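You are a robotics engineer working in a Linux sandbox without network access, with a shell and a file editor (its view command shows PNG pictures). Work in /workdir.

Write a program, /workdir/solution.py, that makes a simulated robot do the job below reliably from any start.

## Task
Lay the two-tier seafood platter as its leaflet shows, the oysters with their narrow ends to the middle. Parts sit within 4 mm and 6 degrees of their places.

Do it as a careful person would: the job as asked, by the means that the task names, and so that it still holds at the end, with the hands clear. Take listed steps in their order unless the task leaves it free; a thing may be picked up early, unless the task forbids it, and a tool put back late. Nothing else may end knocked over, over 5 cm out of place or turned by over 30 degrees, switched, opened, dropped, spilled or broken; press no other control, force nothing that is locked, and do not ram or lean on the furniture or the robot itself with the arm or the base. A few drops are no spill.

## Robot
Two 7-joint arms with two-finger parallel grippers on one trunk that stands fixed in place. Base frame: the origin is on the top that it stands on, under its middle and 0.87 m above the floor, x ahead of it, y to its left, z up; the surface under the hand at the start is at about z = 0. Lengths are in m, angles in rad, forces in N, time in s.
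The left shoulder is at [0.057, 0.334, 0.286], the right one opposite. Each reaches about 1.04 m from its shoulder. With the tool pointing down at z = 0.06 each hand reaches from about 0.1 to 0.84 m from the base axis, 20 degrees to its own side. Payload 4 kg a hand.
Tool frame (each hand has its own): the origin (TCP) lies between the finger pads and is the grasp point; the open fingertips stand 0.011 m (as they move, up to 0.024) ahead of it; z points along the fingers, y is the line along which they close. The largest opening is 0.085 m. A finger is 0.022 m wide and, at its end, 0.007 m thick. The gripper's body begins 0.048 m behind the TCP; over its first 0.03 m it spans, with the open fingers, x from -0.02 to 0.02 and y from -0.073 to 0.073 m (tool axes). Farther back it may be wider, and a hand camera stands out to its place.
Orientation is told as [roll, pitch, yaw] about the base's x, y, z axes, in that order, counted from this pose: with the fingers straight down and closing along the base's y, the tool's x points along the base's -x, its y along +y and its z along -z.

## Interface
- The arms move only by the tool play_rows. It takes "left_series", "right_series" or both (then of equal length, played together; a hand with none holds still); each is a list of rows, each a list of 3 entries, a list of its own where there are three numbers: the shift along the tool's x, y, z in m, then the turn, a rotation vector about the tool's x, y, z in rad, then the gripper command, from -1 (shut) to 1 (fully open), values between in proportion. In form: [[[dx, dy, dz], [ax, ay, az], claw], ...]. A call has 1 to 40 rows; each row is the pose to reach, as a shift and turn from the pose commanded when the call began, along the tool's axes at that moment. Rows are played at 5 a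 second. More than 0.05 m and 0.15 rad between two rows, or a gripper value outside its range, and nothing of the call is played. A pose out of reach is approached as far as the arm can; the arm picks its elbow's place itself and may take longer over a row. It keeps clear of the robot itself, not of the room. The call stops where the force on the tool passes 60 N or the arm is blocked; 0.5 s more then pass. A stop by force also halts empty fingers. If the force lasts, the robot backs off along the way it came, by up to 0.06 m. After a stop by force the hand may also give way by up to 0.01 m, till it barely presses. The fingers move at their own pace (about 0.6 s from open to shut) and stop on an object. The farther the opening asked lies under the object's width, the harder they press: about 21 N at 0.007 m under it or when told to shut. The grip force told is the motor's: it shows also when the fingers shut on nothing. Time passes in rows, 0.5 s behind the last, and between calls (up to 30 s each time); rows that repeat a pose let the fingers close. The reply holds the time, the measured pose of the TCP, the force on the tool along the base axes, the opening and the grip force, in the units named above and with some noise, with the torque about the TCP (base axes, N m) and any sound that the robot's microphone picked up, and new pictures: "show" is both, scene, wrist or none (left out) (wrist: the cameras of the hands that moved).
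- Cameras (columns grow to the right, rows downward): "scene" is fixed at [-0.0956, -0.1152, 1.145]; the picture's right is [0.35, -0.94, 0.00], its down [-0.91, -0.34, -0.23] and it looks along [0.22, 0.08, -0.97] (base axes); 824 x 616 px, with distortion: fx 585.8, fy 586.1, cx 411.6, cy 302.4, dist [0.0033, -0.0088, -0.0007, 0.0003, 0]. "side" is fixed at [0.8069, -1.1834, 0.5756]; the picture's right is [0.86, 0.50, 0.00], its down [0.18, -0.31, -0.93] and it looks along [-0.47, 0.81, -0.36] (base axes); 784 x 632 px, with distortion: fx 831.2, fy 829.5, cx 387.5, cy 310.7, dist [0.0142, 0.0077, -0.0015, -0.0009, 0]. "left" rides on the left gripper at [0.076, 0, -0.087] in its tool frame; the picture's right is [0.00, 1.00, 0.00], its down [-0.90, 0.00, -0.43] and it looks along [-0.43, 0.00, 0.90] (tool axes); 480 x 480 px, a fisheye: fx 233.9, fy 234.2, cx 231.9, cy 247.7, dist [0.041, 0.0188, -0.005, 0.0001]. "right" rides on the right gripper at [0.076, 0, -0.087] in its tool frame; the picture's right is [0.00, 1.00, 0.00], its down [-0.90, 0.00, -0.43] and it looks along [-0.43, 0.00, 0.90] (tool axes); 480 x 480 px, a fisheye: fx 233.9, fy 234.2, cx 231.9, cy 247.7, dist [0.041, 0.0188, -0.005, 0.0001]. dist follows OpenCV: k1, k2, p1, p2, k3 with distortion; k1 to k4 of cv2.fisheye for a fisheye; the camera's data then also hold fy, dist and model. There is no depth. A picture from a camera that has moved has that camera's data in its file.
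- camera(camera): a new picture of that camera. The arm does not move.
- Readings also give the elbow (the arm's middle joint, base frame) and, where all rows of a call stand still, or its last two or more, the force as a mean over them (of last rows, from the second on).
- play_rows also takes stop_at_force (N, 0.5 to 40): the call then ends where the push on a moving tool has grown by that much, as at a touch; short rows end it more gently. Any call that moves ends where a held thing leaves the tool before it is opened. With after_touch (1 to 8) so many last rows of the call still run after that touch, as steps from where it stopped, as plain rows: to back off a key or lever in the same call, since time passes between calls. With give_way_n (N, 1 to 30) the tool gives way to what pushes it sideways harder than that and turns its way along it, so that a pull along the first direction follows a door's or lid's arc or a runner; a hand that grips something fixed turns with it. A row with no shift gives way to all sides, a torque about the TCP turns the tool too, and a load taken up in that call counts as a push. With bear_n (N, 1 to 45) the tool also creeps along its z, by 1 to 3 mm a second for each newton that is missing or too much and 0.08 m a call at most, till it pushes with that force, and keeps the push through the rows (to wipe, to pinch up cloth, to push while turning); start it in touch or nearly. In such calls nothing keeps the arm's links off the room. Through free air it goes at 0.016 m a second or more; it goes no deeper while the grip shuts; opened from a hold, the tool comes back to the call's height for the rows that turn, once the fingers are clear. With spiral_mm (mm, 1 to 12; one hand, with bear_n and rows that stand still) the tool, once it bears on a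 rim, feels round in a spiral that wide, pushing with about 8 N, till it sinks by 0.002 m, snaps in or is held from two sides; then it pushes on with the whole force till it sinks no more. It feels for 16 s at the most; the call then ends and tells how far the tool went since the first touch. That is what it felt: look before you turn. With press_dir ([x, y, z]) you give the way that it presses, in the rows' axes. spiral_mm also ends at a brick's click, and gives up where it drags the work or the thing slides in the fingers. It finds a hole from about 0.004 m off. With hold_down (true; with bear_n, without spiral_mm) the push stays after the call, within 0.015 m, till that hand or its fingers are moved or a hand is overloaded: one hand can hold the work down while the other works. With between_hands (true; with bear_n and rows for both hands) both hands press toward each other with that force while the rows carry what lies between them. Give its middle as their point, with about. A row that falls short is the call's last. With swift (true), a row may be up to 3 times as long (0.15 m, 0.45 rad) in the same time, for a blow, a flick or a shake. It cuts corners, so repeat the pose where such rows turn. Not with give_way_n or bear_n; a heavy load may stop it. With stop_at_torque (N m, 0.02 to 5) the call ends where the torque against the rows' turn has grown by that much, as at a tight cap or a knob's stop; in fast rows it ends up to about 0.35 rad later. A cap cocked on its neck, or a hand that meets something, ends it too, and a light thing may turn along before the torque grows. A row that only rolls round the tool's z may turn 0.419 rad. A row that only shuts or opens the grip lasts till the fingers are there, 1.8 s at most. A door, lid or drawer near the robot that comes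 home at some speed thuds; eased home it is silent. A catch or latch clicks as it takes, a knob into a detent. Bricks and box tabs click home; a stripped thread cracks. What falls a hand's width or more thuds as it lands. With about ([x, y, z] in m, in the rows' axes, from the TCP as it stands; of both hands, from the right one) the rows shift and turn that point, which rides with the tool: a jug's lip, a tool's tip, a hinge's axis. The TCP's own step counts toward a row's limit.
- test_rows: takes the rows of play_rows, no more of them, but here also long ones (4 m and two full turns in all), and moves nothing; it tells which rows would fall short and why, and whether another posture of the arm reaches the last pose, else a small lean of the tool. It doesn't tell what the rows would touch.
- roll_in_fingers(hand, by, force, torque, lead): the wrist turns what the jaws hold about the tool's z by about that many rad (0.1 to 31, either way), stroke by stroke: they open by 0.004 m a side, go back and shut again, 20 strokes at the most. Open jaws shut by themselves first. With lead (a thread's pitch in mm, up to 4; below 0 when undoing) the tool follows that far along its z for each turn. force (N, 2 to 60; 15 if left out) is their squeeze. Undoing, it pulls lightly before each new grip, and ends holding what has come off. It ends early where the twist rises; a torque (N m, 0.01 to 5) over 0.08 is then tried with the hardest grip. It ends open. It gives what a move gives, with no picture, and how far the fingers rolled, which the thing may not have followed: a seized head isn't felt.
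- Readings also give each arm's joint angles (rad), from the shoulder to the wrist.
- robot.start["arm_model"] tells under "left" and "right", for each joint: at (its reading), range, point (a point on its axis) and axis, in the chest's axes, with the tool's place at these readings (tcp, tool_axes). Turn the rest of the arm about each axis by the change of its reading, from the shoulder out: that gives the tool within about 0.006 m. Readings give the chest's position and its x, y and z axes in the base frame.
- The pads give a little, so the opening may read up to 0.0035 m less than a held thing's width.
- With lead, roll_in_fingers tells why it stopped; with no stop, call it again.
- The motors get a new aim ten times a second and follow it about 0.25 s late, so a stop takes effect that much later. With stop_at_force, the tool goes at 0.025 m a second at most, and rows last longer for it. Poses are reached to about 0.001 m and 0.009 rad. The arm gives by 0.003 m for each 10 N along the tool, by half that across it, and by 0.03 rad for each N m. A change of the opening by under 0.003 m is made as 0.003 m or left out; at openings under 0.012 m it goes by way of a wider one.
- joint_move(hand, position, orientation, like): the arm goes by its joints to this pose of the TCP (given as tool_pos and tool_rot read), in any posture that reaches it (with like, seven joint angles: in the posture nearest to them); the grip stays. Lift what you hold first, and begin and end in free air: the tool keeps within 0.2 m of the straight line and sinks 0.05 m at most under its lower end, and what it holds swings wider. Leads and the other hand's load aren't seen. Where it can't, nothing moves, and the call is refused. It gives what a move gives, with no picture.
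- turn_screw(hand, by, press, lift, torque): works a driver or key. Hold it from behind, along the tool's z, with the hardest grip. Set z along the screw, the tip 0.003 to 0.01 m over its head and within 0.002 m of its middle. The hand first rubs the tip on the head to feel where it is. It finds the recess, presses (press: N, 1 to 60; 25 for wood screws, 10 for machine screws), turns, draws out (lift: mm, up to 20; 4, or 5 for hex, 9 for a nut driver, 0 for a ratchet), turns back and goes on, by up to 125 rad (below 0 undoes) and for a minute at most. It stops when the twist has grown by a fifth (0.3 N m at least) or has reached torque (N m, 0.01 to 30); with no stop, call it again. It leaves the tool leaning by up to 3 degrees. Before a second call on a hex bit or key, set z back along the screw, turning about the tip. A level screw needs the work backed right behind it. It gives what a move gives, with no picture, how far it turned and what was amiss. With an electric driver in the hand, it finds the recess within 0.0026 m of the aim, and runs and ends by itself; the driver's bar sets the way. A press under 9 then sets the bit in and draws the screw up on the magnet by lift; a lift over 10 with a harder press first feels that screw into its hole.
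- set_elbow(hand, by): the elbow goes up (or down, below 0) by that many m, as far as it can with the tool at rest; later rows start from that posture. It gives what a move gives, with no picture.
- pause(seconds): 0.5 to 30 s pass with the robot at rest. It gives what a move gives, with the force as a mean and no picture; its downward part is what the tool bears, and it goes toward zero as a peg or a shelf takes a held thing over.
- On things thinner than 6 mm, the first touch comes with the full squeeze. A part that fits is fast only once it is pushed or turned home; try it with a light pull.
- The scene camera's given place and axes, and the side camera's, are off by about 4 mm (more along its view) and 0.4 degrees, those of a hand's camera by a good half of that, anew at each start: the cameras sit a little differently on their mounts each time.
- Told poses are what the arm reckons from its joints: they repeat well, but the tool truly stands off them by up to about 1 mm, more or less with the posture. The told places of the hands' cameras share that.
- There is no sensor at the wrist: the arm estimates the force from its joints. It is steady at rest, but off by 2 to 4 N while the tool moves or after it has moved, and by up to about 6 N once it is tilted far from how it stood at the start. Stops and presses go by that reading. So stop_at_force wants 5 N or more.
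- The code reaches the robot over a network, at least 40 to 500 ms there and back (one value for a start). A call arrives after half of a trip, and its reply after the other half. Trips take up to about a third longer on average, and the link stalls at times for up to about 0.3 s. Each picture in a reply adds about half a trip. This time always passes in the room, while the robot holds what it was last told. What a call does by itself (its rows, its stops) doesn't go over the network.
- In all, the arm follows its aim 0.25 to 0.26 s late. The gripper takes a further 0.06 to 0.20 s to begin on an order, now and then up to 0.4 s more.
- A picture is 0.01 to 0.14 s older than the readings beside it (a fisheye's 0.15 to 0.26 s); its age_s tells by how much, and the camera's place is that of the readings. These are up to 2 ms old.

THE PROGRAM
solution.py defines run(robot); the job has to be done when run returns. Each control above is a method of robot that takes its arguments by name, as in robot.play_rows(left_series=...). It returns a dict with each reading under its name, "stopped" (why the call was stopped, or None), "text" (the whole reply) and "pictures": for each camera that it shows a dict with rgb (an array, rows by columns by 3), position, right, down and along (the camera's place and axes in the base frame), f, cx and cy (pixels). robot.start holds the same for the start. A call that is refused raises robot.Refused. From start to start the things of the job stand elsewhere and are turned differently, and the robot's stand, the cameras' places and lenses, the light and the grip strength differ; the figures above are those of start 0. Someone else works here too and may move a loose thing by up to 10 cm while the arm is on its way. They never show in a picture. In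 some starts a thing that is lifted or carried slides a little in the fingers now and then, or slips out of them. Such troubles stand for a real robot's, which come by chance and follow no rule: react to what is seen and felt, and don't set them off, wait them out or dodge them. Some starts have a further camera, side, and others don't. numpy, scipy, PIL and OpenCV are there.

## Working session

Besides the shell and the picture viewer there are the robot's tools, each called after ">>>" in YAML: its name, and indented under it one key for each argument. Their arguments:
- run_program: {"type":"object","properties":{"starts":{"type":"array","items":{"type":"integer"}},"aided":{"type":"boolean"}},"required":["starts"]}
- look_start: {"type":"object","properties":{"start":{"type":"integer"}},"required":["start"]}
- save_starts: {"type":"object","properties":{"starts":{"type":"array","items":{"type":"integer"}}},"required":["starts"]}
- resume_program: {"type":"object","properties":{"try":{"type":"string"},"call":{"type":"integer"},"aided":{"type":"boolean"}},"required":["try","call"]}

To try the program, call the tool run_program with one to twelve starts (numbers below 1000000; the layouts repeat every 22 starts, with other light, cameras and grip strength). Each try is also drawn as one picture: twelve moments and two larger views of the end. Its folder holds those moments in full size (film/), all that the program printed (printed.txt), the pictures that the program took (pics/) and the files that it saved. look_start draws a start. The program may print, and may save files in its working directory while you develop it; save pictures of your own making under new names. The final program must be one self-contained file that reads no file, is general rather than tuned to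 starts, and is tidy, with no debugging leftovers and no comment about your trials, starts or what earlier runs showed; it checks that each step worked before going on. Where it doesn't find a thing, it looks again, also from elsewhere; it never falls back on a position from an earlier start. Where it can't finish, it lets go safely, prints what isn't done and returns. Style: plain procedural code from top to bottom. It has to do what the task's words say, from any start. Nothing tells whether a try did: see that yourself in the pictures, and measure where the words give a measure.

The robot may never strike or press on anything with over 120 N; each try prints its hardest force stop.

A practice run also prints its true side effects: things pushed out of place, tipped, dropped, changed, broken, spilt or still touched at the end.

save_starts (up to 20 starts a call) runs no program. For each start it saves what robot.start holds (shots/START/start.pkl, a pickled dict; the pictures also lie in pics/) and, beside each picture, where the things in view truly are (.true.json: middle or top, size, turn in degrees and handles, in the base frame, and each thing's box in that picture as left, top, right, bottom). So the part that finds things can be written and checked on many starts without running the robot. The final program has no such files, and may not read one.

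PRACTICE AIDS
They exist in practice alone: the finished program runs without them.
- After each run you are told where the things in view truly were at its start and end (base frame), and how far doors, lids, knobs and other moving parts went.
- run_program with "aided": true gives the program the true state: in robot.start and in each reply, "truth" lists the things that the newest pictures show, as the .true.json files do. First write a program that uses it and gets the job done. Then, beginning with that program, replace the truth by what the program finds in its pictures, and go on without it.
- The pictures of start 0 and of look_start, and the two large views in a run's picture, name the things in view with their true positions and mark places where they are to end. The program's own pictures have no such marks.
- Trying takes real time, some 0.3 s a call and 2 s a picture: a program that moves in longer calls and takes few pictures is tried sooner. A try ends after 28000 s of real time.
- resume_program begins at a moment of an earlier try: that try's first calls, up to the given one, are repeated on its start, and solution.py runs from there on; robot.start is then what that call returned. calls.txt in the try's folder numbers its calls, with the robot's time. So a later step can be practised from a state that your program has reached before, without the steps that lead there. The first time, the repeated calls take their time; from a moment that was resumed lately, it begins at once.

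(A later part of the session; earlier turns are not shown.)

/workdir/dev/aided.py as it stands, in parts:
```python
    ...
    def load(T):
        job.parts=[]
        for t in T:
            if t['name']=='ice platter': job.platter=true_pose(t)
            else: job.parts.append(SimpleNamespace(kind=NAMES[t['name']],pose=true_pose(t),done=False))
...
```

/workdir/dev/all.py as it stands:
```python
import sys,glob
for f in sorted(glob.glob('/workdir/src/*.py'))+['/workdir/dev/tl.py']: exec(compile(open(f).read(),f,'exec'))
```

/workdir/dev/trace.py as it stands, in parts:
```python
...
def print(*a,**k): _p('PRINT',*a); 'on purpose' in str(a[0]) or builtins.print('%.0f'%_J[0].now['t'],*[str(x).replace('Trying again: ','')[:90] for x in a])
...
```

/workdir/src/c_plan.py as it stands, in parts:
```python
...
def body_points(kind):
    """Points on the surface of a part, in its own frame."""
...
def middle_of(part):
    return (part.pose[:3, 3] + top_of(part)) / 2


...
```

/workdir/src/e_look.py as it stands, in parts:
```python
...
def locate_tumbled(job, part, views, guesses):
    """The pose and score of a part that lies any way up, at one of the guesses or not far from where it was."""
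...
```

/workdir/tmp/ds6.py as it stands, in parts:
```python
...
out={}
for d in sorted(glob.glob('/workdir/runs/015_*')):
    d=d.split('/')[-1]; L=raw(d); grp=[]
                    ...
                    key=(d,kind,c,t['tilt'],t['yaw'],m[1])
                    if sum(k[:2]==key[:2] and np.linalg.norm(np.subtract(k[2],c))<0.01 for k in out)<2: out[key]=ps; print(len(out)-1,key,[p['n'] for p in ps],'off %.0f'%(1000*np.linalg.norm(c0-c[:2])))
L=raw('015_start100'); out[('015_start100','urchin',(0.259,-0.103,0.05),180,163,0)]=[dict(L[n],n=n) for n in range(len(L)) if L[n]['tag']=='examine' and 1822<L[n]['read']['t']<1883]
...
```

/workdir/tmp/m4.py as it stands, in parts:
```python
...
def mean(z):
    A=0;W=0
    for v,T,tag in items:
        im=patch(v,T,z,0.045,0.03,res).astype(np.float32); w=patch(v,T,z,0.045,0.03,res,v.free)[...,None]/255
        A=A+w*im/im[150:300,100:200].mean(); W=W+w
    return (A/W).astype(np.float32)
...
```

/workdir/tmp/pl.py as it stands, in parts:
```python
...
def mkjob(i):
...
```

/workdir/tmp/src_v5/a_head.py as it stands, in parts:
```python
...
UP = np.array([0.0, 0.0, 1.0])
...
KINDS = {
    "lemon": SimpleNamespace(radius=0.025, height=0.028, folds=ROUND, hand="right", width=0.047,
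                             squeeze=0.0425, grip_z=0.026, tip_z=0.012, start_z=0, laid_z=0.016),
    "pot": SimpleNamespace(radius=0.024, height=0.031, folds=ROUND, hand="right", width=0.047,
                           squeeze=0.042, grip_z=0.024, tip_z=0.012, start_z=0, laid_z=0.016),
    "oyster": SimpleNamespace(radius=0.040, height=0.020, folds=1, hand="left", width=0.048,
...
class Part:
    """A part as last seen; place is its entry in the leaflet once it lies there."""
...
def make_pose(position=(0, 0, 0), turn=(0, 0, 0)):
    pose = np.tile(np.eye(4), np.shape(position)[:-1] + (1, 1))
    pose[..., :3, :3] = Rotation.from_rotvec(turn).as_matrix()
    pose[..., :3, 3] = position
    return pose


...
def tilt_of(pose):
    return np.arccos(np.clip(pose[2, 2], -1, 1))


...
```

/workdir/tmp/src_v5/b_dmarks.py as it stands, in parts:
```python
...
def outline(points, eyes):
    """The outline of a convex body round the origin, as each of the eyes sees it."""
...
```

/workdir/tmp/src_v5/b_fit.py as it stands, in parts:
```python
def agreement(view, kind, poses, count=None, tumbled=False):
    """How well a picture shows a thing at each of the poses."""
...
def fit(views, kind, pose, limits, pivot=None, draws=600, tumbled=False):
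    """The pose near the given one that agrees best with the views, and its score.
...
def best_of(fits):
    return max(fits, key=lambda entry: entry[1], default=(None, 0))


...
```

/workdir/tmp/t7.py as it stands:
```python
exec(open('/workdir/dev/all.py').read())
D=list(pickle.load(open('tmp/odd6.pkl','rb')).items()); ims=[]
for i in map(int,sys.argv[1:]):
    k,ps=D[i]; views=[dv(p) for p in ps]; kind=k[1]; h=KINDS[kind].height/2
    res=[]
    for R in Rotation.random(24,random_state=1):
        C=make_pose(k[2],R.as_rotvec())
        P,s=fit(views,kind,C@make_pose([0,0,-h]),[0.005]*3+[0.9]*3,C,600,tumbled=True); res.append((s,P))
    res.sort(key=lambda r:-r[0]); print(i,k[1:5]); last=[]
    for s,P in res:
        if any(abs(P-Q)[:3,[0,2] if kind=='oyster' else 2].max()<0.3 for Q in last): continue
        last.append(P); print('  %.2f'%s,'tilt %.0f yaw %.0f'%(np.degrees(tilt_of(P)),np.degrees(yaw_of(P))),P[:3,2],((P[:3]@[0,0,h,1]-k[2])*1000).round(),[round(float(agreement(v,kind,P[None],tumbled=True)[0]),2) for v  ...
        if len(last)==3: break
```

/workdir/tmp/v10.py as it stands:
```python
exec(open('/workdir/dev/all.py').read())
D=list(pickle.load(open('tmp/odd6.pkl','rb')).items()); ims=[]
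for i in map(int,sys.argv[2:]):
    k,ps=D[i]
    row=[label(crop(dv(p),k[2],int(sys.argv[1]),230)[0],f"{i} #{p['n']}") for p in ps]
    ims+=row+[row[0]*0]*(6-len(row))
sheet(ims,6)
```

```bash
cd /workdir; sed -e "s#runs/015_\*#runs/016_*#; s#odd6.pkl#odd7.pkl#; /^L=raw('015_start100')/d; /^print(\[p/d; s/for k in out)<2/for k in out)<4/; s/odd=(t\['tilt'\]>5 or .*/odd=t['tilt']>35/" tmp/ds6.py > tmp/ds7.py; python3 tmp/ds7.py | cut -c1-150; sed -i 's/odd6/odd7/' tmp/v10.py tmp/t7.py
```

```text
0 ('016_start110', 'stand', (0.157, -0.24, 0.05), 180, -86.0, '1167.6') [138, 139, 140, 141, 142, 143] off 150
1 ('016_start110', 'stand', (0.157, -0.24, 0.05), 180, -86.0, '1241.6') [144, 145, 146, 147] off 146
2 ('016_start112', 'stand', (0.342, -0.486, 0.044), 80, -22.0, '1060.4') [105, 106, 107, 108, 109, 110] off 135
3 ('016_start113', 'pot', (0.338, -0.476, 0.023), 88, -27.0, '282.7') [33, 34, 35, 36, 37, 38] off 133
4 ('016_start113', 'pot', (0.338, -0.476, 0.023), 88, -27.0, '344.7') [42, 43, 44, 45, 46, 47] off 24
5 ('016_start113', 'pot', (0.338, -0.476, 0.023), 88, -27.0, '448.8') [54, 55, 56, 57, 58, 59] off 56
6 ('016_start113', 'pot', (0.338, -0.476, 0.023), 88, -27.0, '533.5') [63, 64, 65, 66, 67, 68] off 59
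7 ('016_start116', 'oyster', (0.299, 0.211, 0.026), 45, -46.0, '876.3') [83, 84, 85, 86, 87, 88] off 46
8 ('016_start116', 'oyster', (0.424, 0.207, 0.02), 78, -20.0, '1228.1') [113, 114, 115, 116, 117, 118] off 90
9 ('016_start116', 'oyster', (0.424, 0.207, 0.02), 78, -20.0, '1772.7') [157, 158, 159, 160, 161, 162] off 126
10 ('016_start116', 'oyster', (0.424, 0.207, 0.02), 78, -20.0, '1933.8') [167, 168, 169, 170, 171, 172] off 41
11 ('016_start117', 'oyster', (0.303, 0.142, 0.033), 40, -2.0, '791.8') [87, 88, 89, 90] off 62
12 ('016_start117', 'stand', (0.332, -0.172, 0.044), 80, -100.0, '1130.2') [117, 118, 119, 120, 121, 122] off 77
13 ('016_start118', 'pot', (-0.009, -0.068, 0.023), 88, 160.0, '1877.8') [177, 178, 179, 180, 181, 182] off 165
14 ('016_start119', 'stand', (0.275, -0.595, 0.044), 80, 11.0, '902.7') [103, 104, 105, 106, 107, 108] off 154
15 ('016_start119', 'urchin', (0.405, 0.185, 0.018), 180, 145.0, '1400.4') [164, 165, 166, 167, 168] off 46
16 ('016_start119', 'urchin', (0.452, 0.249, 0.027), 78, 143.0, '1502.9') [172, 173, 174, 175, 176] off 61
```

```bash
cd /workdir; python3 tmp/v10.py 45 3 4 6 8 10; export OMP_NUM_THREADS=1; python3 tmp/t7.py 8 10 > tmp/o1 & python3 tmp/t7.py 3 4 6; wait; cat tmp/o1
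```

```text
3 ('pot', (0.338, -0.476, 0.023), 88, -27.0)
  0.55 tilt 88 yaw 5 [0.443 0.896 0.041] [-1.  0. -1.] [0.62, 0.49, 0.63, 0.38, 0.65, 0.54] [-0.12  0.04  0.48  0.09  0.07  0.12 -0.   -0.11  0.    0.  ]
  0.36 tilt 92 yaw 155 [-0.441 -0.897 -0.027] [-1.  1. -2.] [0.27, 0.32, 0.63, 0.35, 0.36, 0.31] [-0.12  0.04  0.45  0.    0.    0.    0.    0.    0.    0.  ]
  0.19 tilt 123 yaw 60 [ 0.565 -0.614 -0.552] [-1. -0.  1.] [0.24, 0.25, 0.2, 0.02, 0.28, 0.21] [-0.11  0.04  0.28  0.    0.    0.    0.    0.    0.    0.  ]
4 ('pot', (0.338, -0.476, 0.023), 88, -27.0)
  0.48 tilt 87 yaw -22 [0.432 0.901 0.047] [-1.  0. -0.] [0.49, 0.39, 0.64, 0.4, 0.4, 0.58] [-0.11  0.03  0.48  0.04  0.03  0.06 -0.   -0.05  0.    0.  ]
  0.38 tilt 92 yaw 151 [-0.464 -0.885 -0.037] [-0.  1. -2.] [0.28, 0.35, 0.62, 0.4, 0.35, 0.3] [-0.11  0.04  0.45  0.    0.    0.   -0.   -0.    0.    0.  ]
  0.22 tilt 94 yaw 108 [-0.939  0.336 -0.072] [-0. -1. -2.] [0.17, 0.32, 0.17, 0.35, 0.11, 0.27] [-0.1   0.05  0.29  0.    0.    0.   -0.   -0.01  0.    0.  ]
6 ('pot', (0.338, -0.476, 0.023), 88, -27.0)
  0.47 tilt 86 yaw -23 [0.442 0.894 0.072] [-1.  1.  0.] [0.54, 0.39, 0.52, 0.58, 0.35, 0.45] [-0.1   0.03  0.48  0.03  0.02  0.07 -0.   -0.05  0.    0.  ]
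  0.36 tilt 95 yaw 151 [-0.432 -0.897 -0.093] [-0.  1. -1.] [0.53, 0.34, 0.27, 0.43, 0.34, 0.28] [-0.1   0.03  0.44  0.    0.    0.    0.    0.    0.    0.  ]
  0.22 tilt 93 yaw 54 [ 0.791 -0.61  -0.047] [-1. -2. -2.] [0.2, 0.14, 0.17, 0.3, 0.39, 0.16] [-0.1   0.04  0.29  0.    0.   -0.   -0.   -0.01  0.    0.  ]
8 ('oyster', (0.424, 0.207, 0.02), 78, -20.0)
  0.48 tilt 82 yaw 164 [0.268 0.954 0.137] [ 2. -2. -0.] [0.5, 0.53, 0.43, 0.39, 0.48, 0.58] [ 0.16 -0.01  0.24  0.1   0.   -0.   -0.    0.   -0.   -0.  ]
  0.48 tilt 82 yaw -17 [0.292 0.945 0.146] [ 2. -2. -0.] [0.53, 0.54, 0.42, 0.39, 0.52, 0.57] [ 0.16 -0.01  0.25  0.11  0.   -0.   -0.    0.   -0.   -0.01]
  0.44 tilt 83 yaw 160 [0.278 0.952 0.13 ] [-2. -1. -0.] [0.5, 0.51, 0.41, 0.39, 0.46, 0.57] [ 0.16 -0.01  0.23  0.1   0.   -0.   -0.    0.   -0.   -0.  ]
10 ('oyster', (0.424, 0.207, 0.02), 78, -20.0)
  0.45 tilt 82 yaw 161 [0.31  0.941 0.139] [ 2. -2. -1.] [0.42, 0.38, 0.41, 0.43, 0.52, 0.58] [ 0.15 -0.01  0.23  0.1   0.   -0.   -0.    0.   -0.   -0.02]
  0.45 tilt 82 yaw -19 [0.323 0.936 0.139] [ 1. -1. -0.] [0.42, 0.43, 0.41, 0.42, 0.53, 0.56] [ 0.15 -0.01  0.23  0.1   0.   -0.    0.    0.01 -0.   -0.02]
  0.38 tilt 94 yaw 159 [ 0.408  0.91  -0.077] [-0. -2. -2.] [0.3, 0.47, 0.48, 0.42, 0.41, 0.38] [ 0.15 -0.01  0.17  0.1   0.    0.    0.    0.    0.    0.  ]
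```

View /workdir/tmp/a.png

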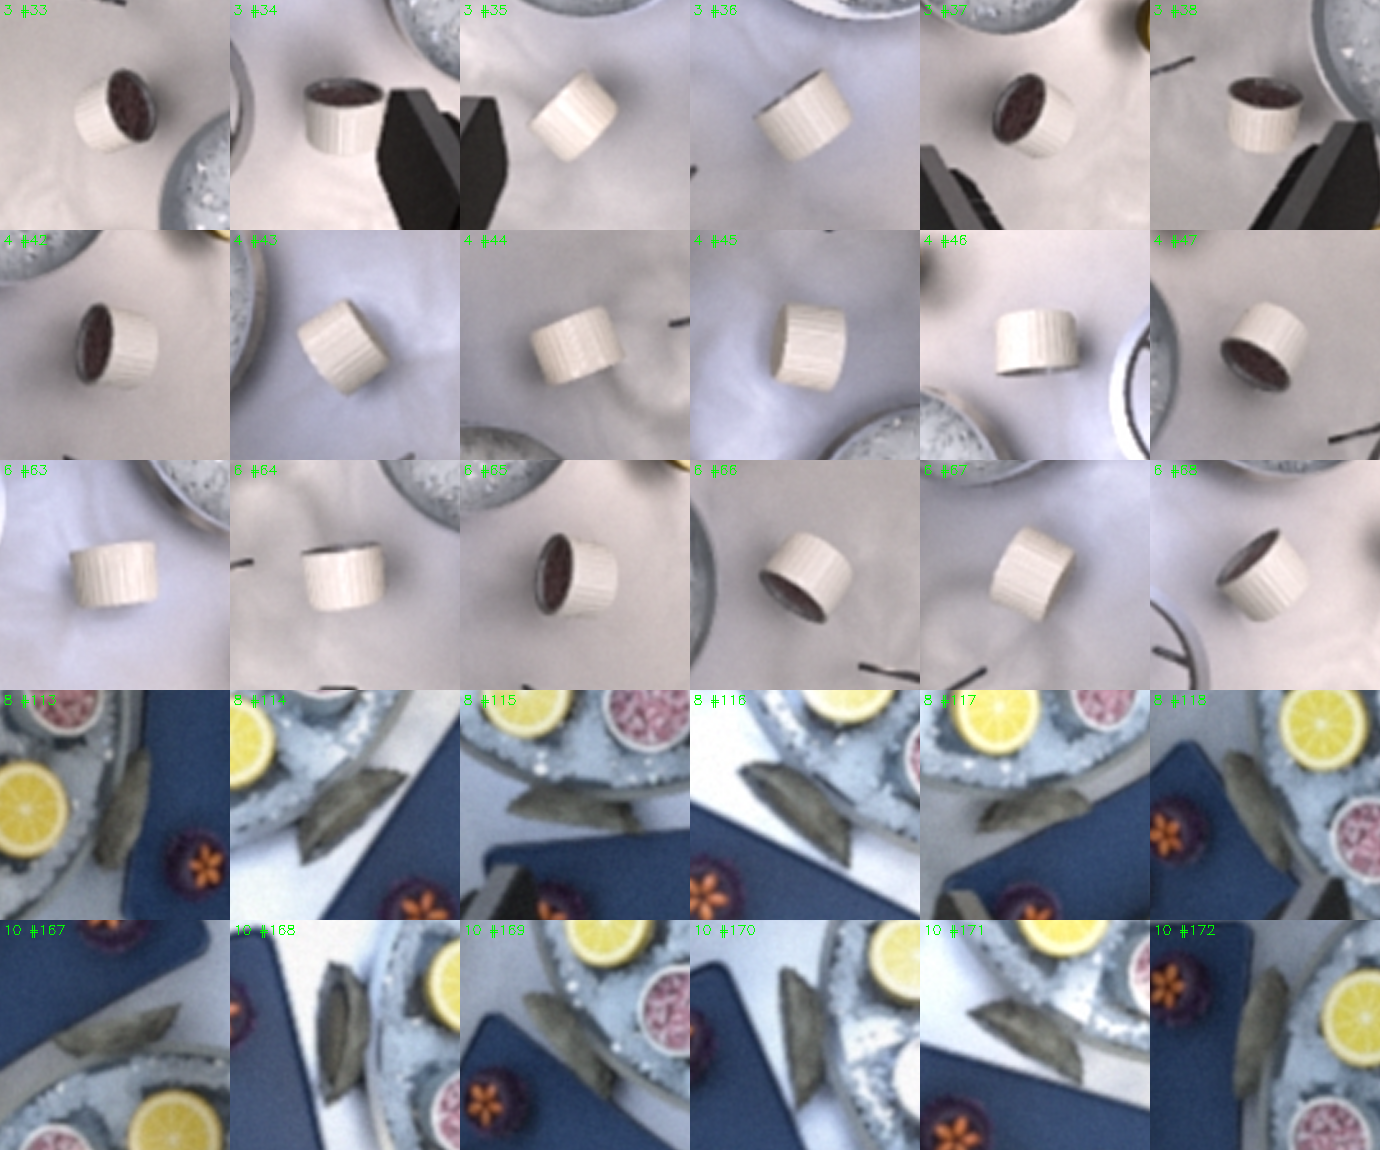

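```bash
cd /workdir; cat > tmp/t13.py <<'E'
exec(open('/workdir/tmp/pl.py').read().split("if __name__")[0])
DS={n:list(pickle.load(open(f'tmp/{n}.pkl','rb')).items()) for n in('odd','odd6','odd7')}
def feats(views,kind,P):
    global tumbled_marks
    old=tumbled_marks; out={}
    for name,f,sc in [(f+str(sc),f,sc) for f in('shell','grain','level') for sc in(0.7,1.35)]+[(f,f,1) for f in('edge','warm','light','red')]:
        def tumbled_marks(kind,eyes):
            m=KINDS[kind].height/2*UP; return [(f,1,m+sc*outline(body_points(kind)-m,eyes-m))]
        out[name]=np.mean([agreement(v,kind,P[None],tumbled=True) for v in views])
    tumbled_marks=old
    return ' '.join(f'{v:5.2f}' for v in out.values())
print('shell in out, grain in out, level in out, edge warm light red')
for a in sys.argv[1:]:
    n,i=a.split(':'); k,sel=DS[n][int(i)]; views=[dv(p) for p in sel]; kind=k[1]; h=KINDS[kind].height/2; p=sel[0]
    P,s=best_of(fit(views,kind,C@make_pose([0,0,-h]),[0.005]*3+[0.9]*3,C,600,tumbled=True) for C in [make_pose(k[2],R.as_rotvec()) for R in Rotation.random(14,random_state=1)])
    print(f'{a:8s}',kind,'TRUE  %.2f'%s,feats(views,kind,P),'tilt',k[3],'%.0f'%np.degrees(tilt_of(P)))
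    job=mkjob(int(k[0].split('start')[1])%22); job.platter=p['platter']; job.parts=[Part(*x) for x in p['parts']]+[Part(kind,P)]
    part=Part(kind,make_pose((np.array(k[2])+job.middle)/2)); Q,s=locate_tumbled(job,part,views,[part.pose])
    print(f'{a:8s}',kind,'false %.2f'%s,feats(views,kind,Q),((middle_of(Part(kind,Q))-k[2])*1000).round(),flush=True)
E
export OMP_NUM_THREADS=1; python3 tmp/t13.py odd7:8 odd7:10 odd6:21 odd7:7 odd6:1 odd7:11 > tmp/o1 & python3 tmp/t13.py odd7:3 odd7:4 odd7:6 odd7:13 odd6:7 odd6:8 odd:12 odd:29; wait; cat tmp/o1
```

```text
shell in out, grain in out, level in out, edge warm light red
odd7:3   pot TRUE  0.55  0.42  0.22  0.60  0.26 -0.09 -0.01  0.53  0.29  0.01  0.20 tilt 88 88
odd7:3   pot false 0.29  0.11  0.13  0.69  0.89  0.02 -0.34  0.34  0.02  0.43  0.02 [-12. 313.   6.]
odd7:4   pot TRUE  0.48  0.44  0.15  0.53  0.24 -0.03 -0.09  0.53  0.54  0.20  0.33 tilt 88 87
odd7:4   pot false 0.21  0.05  0.08  0.41  0.56 -0.01 -0.22  0.24 -0.02  0.29 -0.02 [-16. 311.   9.]
odd7:6   pot TRUE  0.47  0.44  0.18  0.52  0.22 -0.02 -0.06  0.54  0.46  0.17  0.27 tilt 88 86
odd7:6   pot false 0.25  0.08  0.09  0.58  0.75 -0.03 -0.32  0.29 -0.02  0.39 -0.05 [-15. 310.  11.]
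odd7:13  pot TRUE  0.31  0.30  0.20  0.58  0.41 -0.12 -0.26  0.38  0.21  0.19  0.12 tilt 88 79
odd7:13  pot false 0.34  0.13  0.12  0.69  0.83  0.08 -0.28  0.40  0.23  0.46  0.08 [275.  35.  35.]
odd6:7   pot TRUE  0.53  0.37  0.11  0.66  0.91  0.03 -0.29  0.58  0.41  0.52  0.37 tilt 91 93
odd6:7   pot false 0.46  0.18  0.08  0.78  0.85  0.15 -0.25  0.55  0.30  0.53  0.18 [59. 45. 15.]
odd6:8   pot TRUE  0.53  0.36  0.10  0.63  0.90  0.07 -0.25  0.58  0.41  0.62  0.38 tilt 91 89
odd6:8   pot false 0.47  0.16  0.08  0.77  0.86  0.18 -0.25  0.56  0.27  0.57  0.13 [60. 46. 13.]
odd:12   pot TRUE  0.54  0.28  0.07  0.49  0.90  0.04 -0.24  0.59  0.70  0.58  0.67 tilt 180 177
odd:12   pot false 0.51  0.14  0.11  0.79  0.90  0.11 -0.36  0.60  0.47  0.68  0.42 [ 65. -22.  18.]
odd:29   pot TRUE  0.73  0.27  0.10  0.60  0.83 -0.08 -0.38  0.65  0.57  0.56  0.40 tilt 67 67
odd:29   pot false 0.36  0.13  0.13  0.71  0.69  0.02 -0.37  0.45  0.24  0.46  0.16 [ 56. 211.  15.]
shell in out, grain in out, level in out, edge warm light red
odd7:8   oyster TRUE  0.48  0.52  0.06  0.75  0.72 -0.57 -0.35  0.50  0.53 -0.25  0.44 tilt 78 82
odd7:8   oyster false 0.42  0.26  0.07  0.62  0.82  0.23 -0.17  0.49  0.57  0.53  0.53 [  2. -73.  35.]
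odd7:10  oyster TRUE  0.45  0.50  0.06  0.73  0.72 -0.54 -0.29  0.46  0.52 -0.31  0.39 tilt 78 82
odd7:10  oyster false 0.43  0.33  0.11  0.67  0.76  0.26 -0.19  0.52  0.49  0.46  0.47 [-125. -256.   29.]
odd6:21  oyster TRUE  0.46  0.58  0.05  0.75  0.74 -0.58 -0.48  0.46  0.54 -0.18  0.37 tilt 73 75
odd6:21  oyster false 0.41  0.18  0.04  0.74  0.89  0.17 -0.32  0.52  0.51  0.53  0.42 [ 12. -71.  38.]
odd7:7   oyster TRUE  0.61  0.67  0.09  0.87  0.69 -0.48 -0.41  0.47  0.46 -0.00  0.35 tilt 45 45
odd7:7   oyster false 0.41  0.23  0.08  0.63  0.78  0.25 -0.22  0.50  0.54  0.55  0.53 [   8. -258.   24.]
odd6:1   oyster TRUE  0.71  0.84  0.12  0.81  0.77 -0.48 -0.76  0.66  0.56  0.72  0.34 tilt 64 62
odd6:1   oyster false 0.41  0.29  0.17  0.58  0.87  0.25 -0.32  0.50  0.52  0.54  0.52 [  34. -248.   24.]
odd7:11  oyster TRUE  0.77  0.90  0.10  0.91  0.76 -0.44 -0.27  0.35  0.55  0.04  0.56 tilt 40 41
odd7:11  oyster false 0.37  0.19  0.14  0.72  0.88  0.17 -0.25  0.50  0.44  0.52  0.04 [  26. -192.   24.]
```

```bash
cd /workdir && ls && cat mk.sh && wc -l src/* && cat src/a_head.py src/b_cam.py src/b_dmarks.py
```

```text
__pycache__
dev
mk.sh
pics
runs
shots
solution.py
src
start0
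tmp
cd /workdir; cat src/a_head.py src/b_cam.py src/b_dmarks.py src/b_fit.py src/c_plan.py src/d_move.py src/e_look.py src/f_main.py "$@" > solution.py; python3 -m py_compile solution.py && wc -l solution.py
  168 src/a_head.py
   92 src/b_cam.py
   92 src/b_dmarks.py
   63 src/b_fit.py
  409 src/c_plan.py
  114 src/d_move.py
  411 src/e_look.py
  314 src/f_main.py
 1663 total
"""Lay the two-tier seafood platter in the order of its leaflet.

Lengths are in metres and angles in radians. A pose is a 4 x 4 matrix in the
base frame. A part's own frame has its origin in the middle of its underside.
A stance is a tool pose written as [x, y, z, yaw, pitch, roll].
"""
from dataclasses import dataclass
from types import SimpleNamespace

import cv2
import numpy as np
from scipy.spatial import KDTree
from scipy.spatial.transform import Rotation

HANDS = ("right", "left")
UP = np.array([0.0, 0.0, 1.0])
WIDE_OPEN = 0.085
ROUND = 24

# radius, height: the part's size; folds: how many turns of it look the same;
# width: the opening when it is held; squeeze: the opening asked for then;
# grip_z: the height at which the pads meet it; tip_z: how low the fingertips
# may reach beside it; start_z, laid_z: how high it stands before and after.
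KINDS = {
    "lemon": SimpleNamespace(radius=0.025, height=0.028, folds=ROUND, hand="right", width=0.047,
                             squeeze=0.0425, grip_z=0.026, tip_z=0.012, start_z=0, laid_z=0.016),
    "pot": SimpleNamespace(radius=0.024, height=0.031, folds=ROUND, hand="right", width=0.047,
                           squeeze=0.042, grip_z=0.024, tip_z=0.012, start_z=0, laid_z=0.016),
    "oyster": SimpleNamespace(radius=0.040, height=0.020, folds=1, hand="left", width=0.048,
                              squeeze=0.043, grip_z=0.017, tip_z=0.010, start_z=0.004, laid_z=0.016),
    "stand": SimpleNamespace(radius=0.051, height=0.100, folds=4, hand="right", width=0.007,
                             squeeze=0, grip_z=0.095, tip_z=0.074, start_z=0, laid_z=0.016),
    "dish": SimpleNamespace(radius=0.078, height=0.034, folds=ROUND, hand="right", width=0.004,
                            squeeze=0, grip_z=0.028, tip_z=0.019, start_z=0, laid_z=0.106),
    "urchin": SimpleNamespace(radius=0.024, height=0.027, folds=5, hand="left", width=0.045,
                              squeeze=0.041, grip_z=0.014, tip_z=0.006, start_z=0.004, laid_z=0.124),
}
SEATED = ("stand", "dish")

# The sides of the solid parts, as shares of their full width at some heights.
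PROFILES = {"lemon": [(0.4, 0), (0.75, 0.007), (0.94, 0.017), (1, 0.028)],
            "pot": [(0.92, 0), (1, 0.031)],
            "oyster": [(0.37, 0), (0.83, 0.009), (1, 0.02)],
            "urchin": [(0.42, 0), (0.82, 0.005), (0.97, 0.013), (0.87, 0.021), (0.62, 0.027)]}
PLATTER_RADIUS, PLATTER_RIM_Z = 0.1643, 0.031
BOARD_Z, HOLLOW_Z, RIDGE_Z = 0.004, 0.016, 0.024
SOCKET_RADIUS, SOCKET_Z = 0.0075, 0.034
LEG_CIRCLE = 0.048
LEG_ANGLES = np.radians([45, 135, 225, 315])
SOCKETS = np.array([[LEG_CIRCLE * np.cos(at), LEG_CIRCLE * np.sin(at), SOCKET_Z] for at in LEG_ANGLES])

# The leaflet's steps, each a list of places: kind, bearing in degrees (0 is
# away from the robot, 90 is to its left) and distance from the platter's middle.
LEAFLET = [
    [("lemon", 54, 0.112), ("lemon", 234, 0.112), ("pot", 90, 0.112), ("pot", 270, 0.112)],
    [("oyster", bearing, 0.112) for bearing in (18, 126, 162, 198, 306, 342)],
    [("stand", 0, 0.0)],
    [("dish", 0, 0.0)],
    [("urchin", bearing, 0.042) for bearing in (60, 180, 300)],
]


@dataclass(eq=False)
class Part:
    """A part as last seen; place is its entry in the leaflet once it lies there."""
    kind: str
    pose: np.ndarray
    place: tuple = None
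    doubtful: bool = False
    shifts: int = 0


@dataclass
class Hold:
    """A way to hold a part: tool poses in its frame, a row for each of its turns that look the same."""
    grips: np.ndarray
    goals: list
    width: float
    squeezes: list
    cost: float = 0
    undercut: float = 0


class Trouble(Exception):
    """A step did not go as planned and has to be begun afresh."""


# ---------------------------------------------------------------- geometry

def wrap(angle, period=2 * np.pi):
    return (angle + period / 2) % period - period / 2


def make_pose(position=(0, 0, 0), turn=(0, 0, 0)):
    pose = np.tile(np.eye(4), np.shape(position)[:-1] + (1, 1))
    pose[..., :3, :3] = Rotation.from_rotvec(turn).as_matrix()
    pose[..., :3, 3] = position
    return pose


def shifted(pose, shift):
    return make_pose(shift) @ pose


def yaw_of(pose):
    return bearing_of(pose[:, 0])


def tilt_of(pose):
    return np.arccos(np.clip(pose[2, 2], -1, 1))


def is_tumbled(pose):
    return tilt_of(pose) > 0.6


def bearing_of(vectors):
    return np.arctan2(vectors[..., 1], vectors[..., 0])


def unit(vectors):
    return vectors / np.linalg.norm(vectors, axis=-1, keepdims=True)


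def apart(a, b):
    """The horizontal distance between two poses."""
    return np.linalg.norm(a[:2, 3] - b[:2, 3])


def transform(pose, points):
    return points @ np.swapaxes(pose[..., :3, :3], -1, -2) + pose[..., None, :3, 3]


def polar(radius, angle, z):
    return np.stack(np.broadcast_arrays(radius * np.cos(angle), radius * np.sin(angle), z), -1)


def circle(radius, z, count):
    return polar(radius, np.arange(count) * 2 * np.pi / count, z)


def turns_round(count):
    return np.array([make_pose(turn=2 * np.pi * n / count * UP) for n in range(count)])


def stance_pose(stance):
    stance = np.asarray(stance, float)
    turns = Rotation.from_euler("ZYX", stance[..., 3:].reshape(-1, 3)).as_matrix()
    pose = np.zeros(stance.shape[:-1] + (4, 4))
    pose[..., :3, :3] = turns.reshape(stance.shape[:-1] + (3, 3)) * [-1, 1, -1]
    pose[..., :3, 3] = stance[..., :3]
    pose[..., 3, 3] = 1
    return pose


def as_stance(pose):
    yaw = bearing_of(-pose[..., 0])
    pitch = np.arcsin(np.clip(pose[..., 2, 0], -1, 1))
    roll = np.arctan2(pose[..., 2, 1], -pose[..., 2, 2])
    return np.concatenate([pose[..., :3, 3], np.stack([yaw, pitch, roll], -1)], -1)


def at_height(stance, z):
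    stance = np.array(stance, float)
    stance[..., 2] = z
    return stance


# ----------------------------------------------------------------- cameras

# Colours as (log of red over green, log of green over blue), with their spreads.
COLOURS = {"yellow": (0.11, 0.72, 0.15, 0.38), "pink": (0.30, 0.0, 0.16, 0.15),
           "orange": (0.58, 0.52, 0.22, 0.30), "beige": (0.07, 0.20, 0.09, 0.12),
           "brass": (0.25, 0.90, 0.25, 0.55), "rind": (0.2, 1.3, 0.2, 0.9),
           "purple": (0.22, -0.2, 0.2, 0.2), "shell": (0.045, 0.14, 0.09, 0.1)}


def project(view, points):
    x, y, z = np.moveaxis((points - view.pose[:3, 3]) @ view.pose[:3, :3], -1, 0).astype(np.float32)
    if view.fisheye:
        k1, k2, k3, k4 = view.dist
        radius = np.sqrt(x * x + y * y) + 1e-9
        angle = np.minimum(np.arctan2(radius, z), 1.6)
        square = angle * angle
        scale = angle * (1 + square * (k1 + square * (k2 + square * (k3 + square * k4)))) / radius
        u, v = x * scale, y * scale
    else:
        k1, k2, p1, p2, k3 = view.dist
        x, y = np.clip([x, y] / np.maximum(z, 1e-3), -1.3, 1.3)
        square = x * x + y * y
        scale = 1 + square * (k1 + square * (k2 + square * k3))
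        u = x * scale + 2 * p1 * x * y + p2 * (square + 2 * x * x)
        v = y * scale + 2 * p2 * x * y + p1 * (square + 2 * y * y)
    return np.stack([u * view.focal[0] + view.centre[0], v * view.focal[1] + view.centre[1]], -1)


def sample(image, pixels):
    flat = pixels.reshape(-1, pixels.shape[-2], 2).astype(np.float32)
    values = cv2.remap(image, flat, None, cv2.INTER_LINEAR)
    return values.reshape(pixels.shape[:-1] + image.shape[2:])


def blur(image, sigma):
    return cv2.GaussianBlur(image, (0, 0), sigma)


def free_pixels(view, opening):
    """Where a hand's picture shows the room rather than its own gripper or the lens's edge."""
    mask = np.zeros(view.rgb.shape[:2], np.uint8)
    lens = project(view, transform(view.pose, circle(np.sin(1.08), np.cos(1.08), 48)))
    cv2.fillPoly(mask, [lens.round().astype(np.int32)], 1)
    half, tip = opening / 2, tip_reach(opening)
    side = np.array([[0.02, 0.55 * half, -0.055], [-0.011, half, tip - 0.04], [-0.011, half, tip],
                     [0.011, half, tip], [0.011, half + 0.008, tip], [0.011, half + 0.015, tip - 0.021],
                     [0.011, half + 0.016, tip - 0.038], [0.011, half + 0.03, tip - 0.042],
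                     [0.02, 0.07, -0.07], [0.02, 0.12, -0.14], [0.02, 0.02, -0.2]])
    gripper = project(view, transform(view.tool, np.vstack([side[::-1], side * [1, -1, 1]])))
    cv2.fillPoly(mask, [gripper.round().astype(np.int32)], 0)
    return cv2.erode(mask, np.ones((7, 7))).astype(np.float32)


def find_features(rgb, free):
    """Maps of colours, of directed steps in light and hue, of edges and of graininess."""
    level = rgb.mean(2)
    grey = np.median(rgb[(free > 0) & (level >= np.median(level[free > 0]))], 0)
    light = blur(rgb, 0.7) / grey + 0.04
    slopes = np.stack(np.gradient(light, axis=(1, 0)), 2) * (free / blur(light.mean(2), 6))[..., None, None]
    features = {"free": free, "level": np.tanh(np.log(light[..., 0])) * free}
    for name, mix in (("light", [0.5, 0.4, 0.1]), ("warm", [0.7, 0.3, -1]), ("red", [2, -2, 0])):
        slope = slopes @ np.float32(mix)
        features[name] = slope / np.sqrt(3.5 * blur((slope ** 2).sum(2), 4) + 0.018 ** 2)[..., None]
    across, down = slopes[:, :, 0], slopes[:, :, 1]
    edges = np.dstack([(across ** 2 - down ** 2).mean(2), (2 * across * down).mean(2)])
    energy = (across ** 2 + down ** 2).mean(2)
    features["edge"] = edges / (0.5 * energy + 1.5 * blur(energy, 3) + 0.01 ** 2)[..., None]
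    grain = blur(energy, 2) - np.linalg.norm(blur(edges, 2), axis=2)
    features["grain"] = grain / (grain + 0.015 ** 2)
    hues = -np.diff(np.log(light))
    for name, (red, green, red_spread, green_spread) in COLOURS.items():
        off = (hues - np.float32([red, green])) / np.float32([red_spread, green_spread])
        features[name] = free / (1 + (off ** 2).sum(2) ** 2)
    return features


def camera_pose(picture):
    axes = np.array([picture["right"], picture["down"], picture["along"]]).T
    return make_pose(picture["position"], Rotation.from_matrix(axes).as_rotvec())


def make_view(picture, pose, tool=None, opening=0):
    """A picture's features together with its camera's pose and lens."""
    view = SimpleNamespace(pose=pose, tool=tool, rgb=picture["rgb"].astype(np.float32),
                           fisheye=picture["model"] == "fisheye", dist=[float(k) for k in picture["dist"]],
                           focal=[float(picture["f"]), float(picture["fy"])],
                           centre=[float(picture["cx"]), float(picture["cy"])])
    view.free = np.ones_like(view.rgb[..., 0]) if tool is None else free_pixels(view, opening)
    view.features = find_features(view.rgb, view.free)
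    return view


# ---------------------------------------------------- what things look like

# The outsides of the solid parts: a feature that they have, its weight, and the weights of steps at their outlines.
SKINS = {"lemon": ("rind", 0.35, {"warm": 0.5}), "pot": ("grain", -0.2, {"edge": 0.9}),
         "oyster": ("shell", 0.3, {"edge": 0.5, "warm": 0.2}), "urchin": ("purple", 0.35, {"edge": 0.3, "red": 0.3})}


def loop(radius, z, count=36):
    return polar(radius, np.linspace(0, 2 * np.pi, count + 1), z)


def shell_line(length, width, z, waves=13, depth=0.032):
    angle = np.linspace(0, 2 * np.pi, 53)
    line = polar(1 + depth * np.cos(waves * angle), angle, 1) * [length, width, z]
    line[:, 1] *= 1 + 0.28 * np.cos(angle)
    return line


def facing(radius, eyes, count=36):
    """Which pieces of an upright round wall turn their outside to the eye."""
    return eyes[:, 0] @ polar(1, (np.arange(count) + 0.5) * 2 * np.pi / count, 0).T > radius


def leg_line(angle, eyes):
    foot = polar(LEG_CIRCLE, angle, 0)
    aside = np.cross(eyes - foot, UP)
    aside *= 0.0025 / np.linalg.norm(aside, axis=-1, keepdims=True)
    axis = foot + np.outer(np.linspace(0, 0.08, 9), UP)
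    return np.concatenate([axis[::-1] + aside, axis - aside], 1)


def marks(kind, eyes):
    """Lines on a thing as (feature, weight, points); the first two look the same at any turn.

    A directed feature counts as positive where it rises towards the inside of its line.
    """
    if kind == "lemon":
        return [("yellow", 0.4, loop(0.013, 0.028, 12)), ("warm", 0.35, loop(0.025, 0.028)),
                ("warm", 0.35, loop(0.019, 0.028)), ("warm", -0.25, loop(0.0227, 0.028))]
    if kind == "pot":
        return [("pink", 0.35, loop(0.013, 0.029, 12)), ("red", 0.35, loop(0.0205, 0.029)),
                ("light", -0.6, loop(0.0214, 0.0315)), ("orange", -0.4, loop(0.006, 0.029, 12))]
    if kind == "urchin":
        star = loop(0.0131 * abs(np.cos(np.linspace(0, 5 * np.pi, 81))) ** 0.7, 0.0256, 80)
        return [("orange", 0.35, loop(0.006, 0.025, 12)), ("warm", 0.2, loop(0.013, 0.0256)), ("light", 0.8, star)]
    if kind == "oyster":
        return [("beige", 0.25, loop(0.009, 0.018, 12)), ("beige", -0.15, loop(0.04, 0.018, 24)),
                ("light", 0.4, shell_line(0.0252, 0.0135, 0.018)), ("light", -0.45, shell_line(0.029, 0.0165, 0.017)),
                ("light", 0.2, shell_line(0.0359, 0.0203, 0.0205, 9, -0.031))]
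    if kind == "dish":
        return [("grain", 0.2, loop(np.linspace(0.04, 0.065, 13), 0.018, 12)),
                ("edge", 0.55, loop(0.0757, 0.034, 60)), ("edge", 0.45, loop(0.0783, 0.034, 60)),
                ("edge", 0.3 * ~facing(0.0755, eyes), loop(0.0755, 0.017)),
                ("edge", 0.3 * facing(0.0782, eyes), loop(0.0772, 0.014))]
    if kind == "stand":
        return [("edge", 0.4, loop(0.0452, 0.1)), ("edge", 0.35, loop(0.0512, 0.1)),
                ("edge", 0.3 * ~facing(0.045, eyes), loop(0.045, 0.088)),
                ("edge", 0.3 * facing(0.051, eyes), loop(0.0512, 0.088)),
                *(("edge", 0.15, leg_line(angle, eyes)) for angle in LEG_ANGLES)]
    socket = [("brass", 0.3, loop(0.005, 0, 8)), ("warm", 0.4, loop(SOCKET_RADIUS, 0, 20)),
              ("light", -0.5, loop(0.0058, 0, 20))]
    if kind == "socket":
        return socket
    ridges = np.cos(10 * (np.arange(60) + 0.5) * np.pi / 30)
    return [("grain", 0.2, loop(0.14, RIDGE_Z)), ("brass", 0.5, loop(LEG_CIRCLE, SOCKET_Z)),
            ("edge", 0.15, loop(0.158, PLATTER_RIM_Z, 90)), ("edge", 0.15, loop(PLATTER_RADIUS, PLATTER_RIM_Z, 90)),
            ("level", 0.4 * ridges, loop(0.13, RIDGE_Z, 60)),
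            *((feature, weight / 6, line + at) for at in SOCKETS for feature, weight, line in socket)]


def outline(points, eyes):
    """The outline of a convex body round the origin, as each of the eyes sees it."""
    compass = loop(1, 0, 24)[:, :2]
    across = unit(np.cross(eyes, [1, 0.1, 0.01]))
    ways = compass @ np.concatenate([across, np.cross(unit(eyes), across)], 1)
    nearness = 1 + eyes @ points.T / (eyes ** 2).sum(2, keepdims=True)
    extents = (ways.astype(np.float32) @ (points.T * nearness).astype(np.float32)).max(2)
    return ways * (extents[:, None] / np.maximum(compass @ compass.T, 0.01, dtype=np.float32)).min(2)[..., None]


def tumbled_marks(kind, eyes):
    """The marks of a solid part that may lie any way up: its outline, and its top where that shows."""
    middle = KINDS[kind].height / 2 * UP
    line = outline(body_points(kind) - middle, eyes - middle)
    colour, weight, steps = SKINS[kind]
    shows = np.clip(2.5 * unit(eyes - 2 * middle)[..., 2] - 0.4, 0, 1)
    return [(colour, weight, middle + 0.7 * line), (colour, -0.7 * weight, middle + 1.35 * line),
            *((feature, weight, middle + line) for feature, weight in steps.items()),
            *((feature, 0.6 * weight * shows, top) for feature, weight, top in marks(kind, eyes)),
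            ("free", -0.22 * shows, middle + 0.3 * line)]
```

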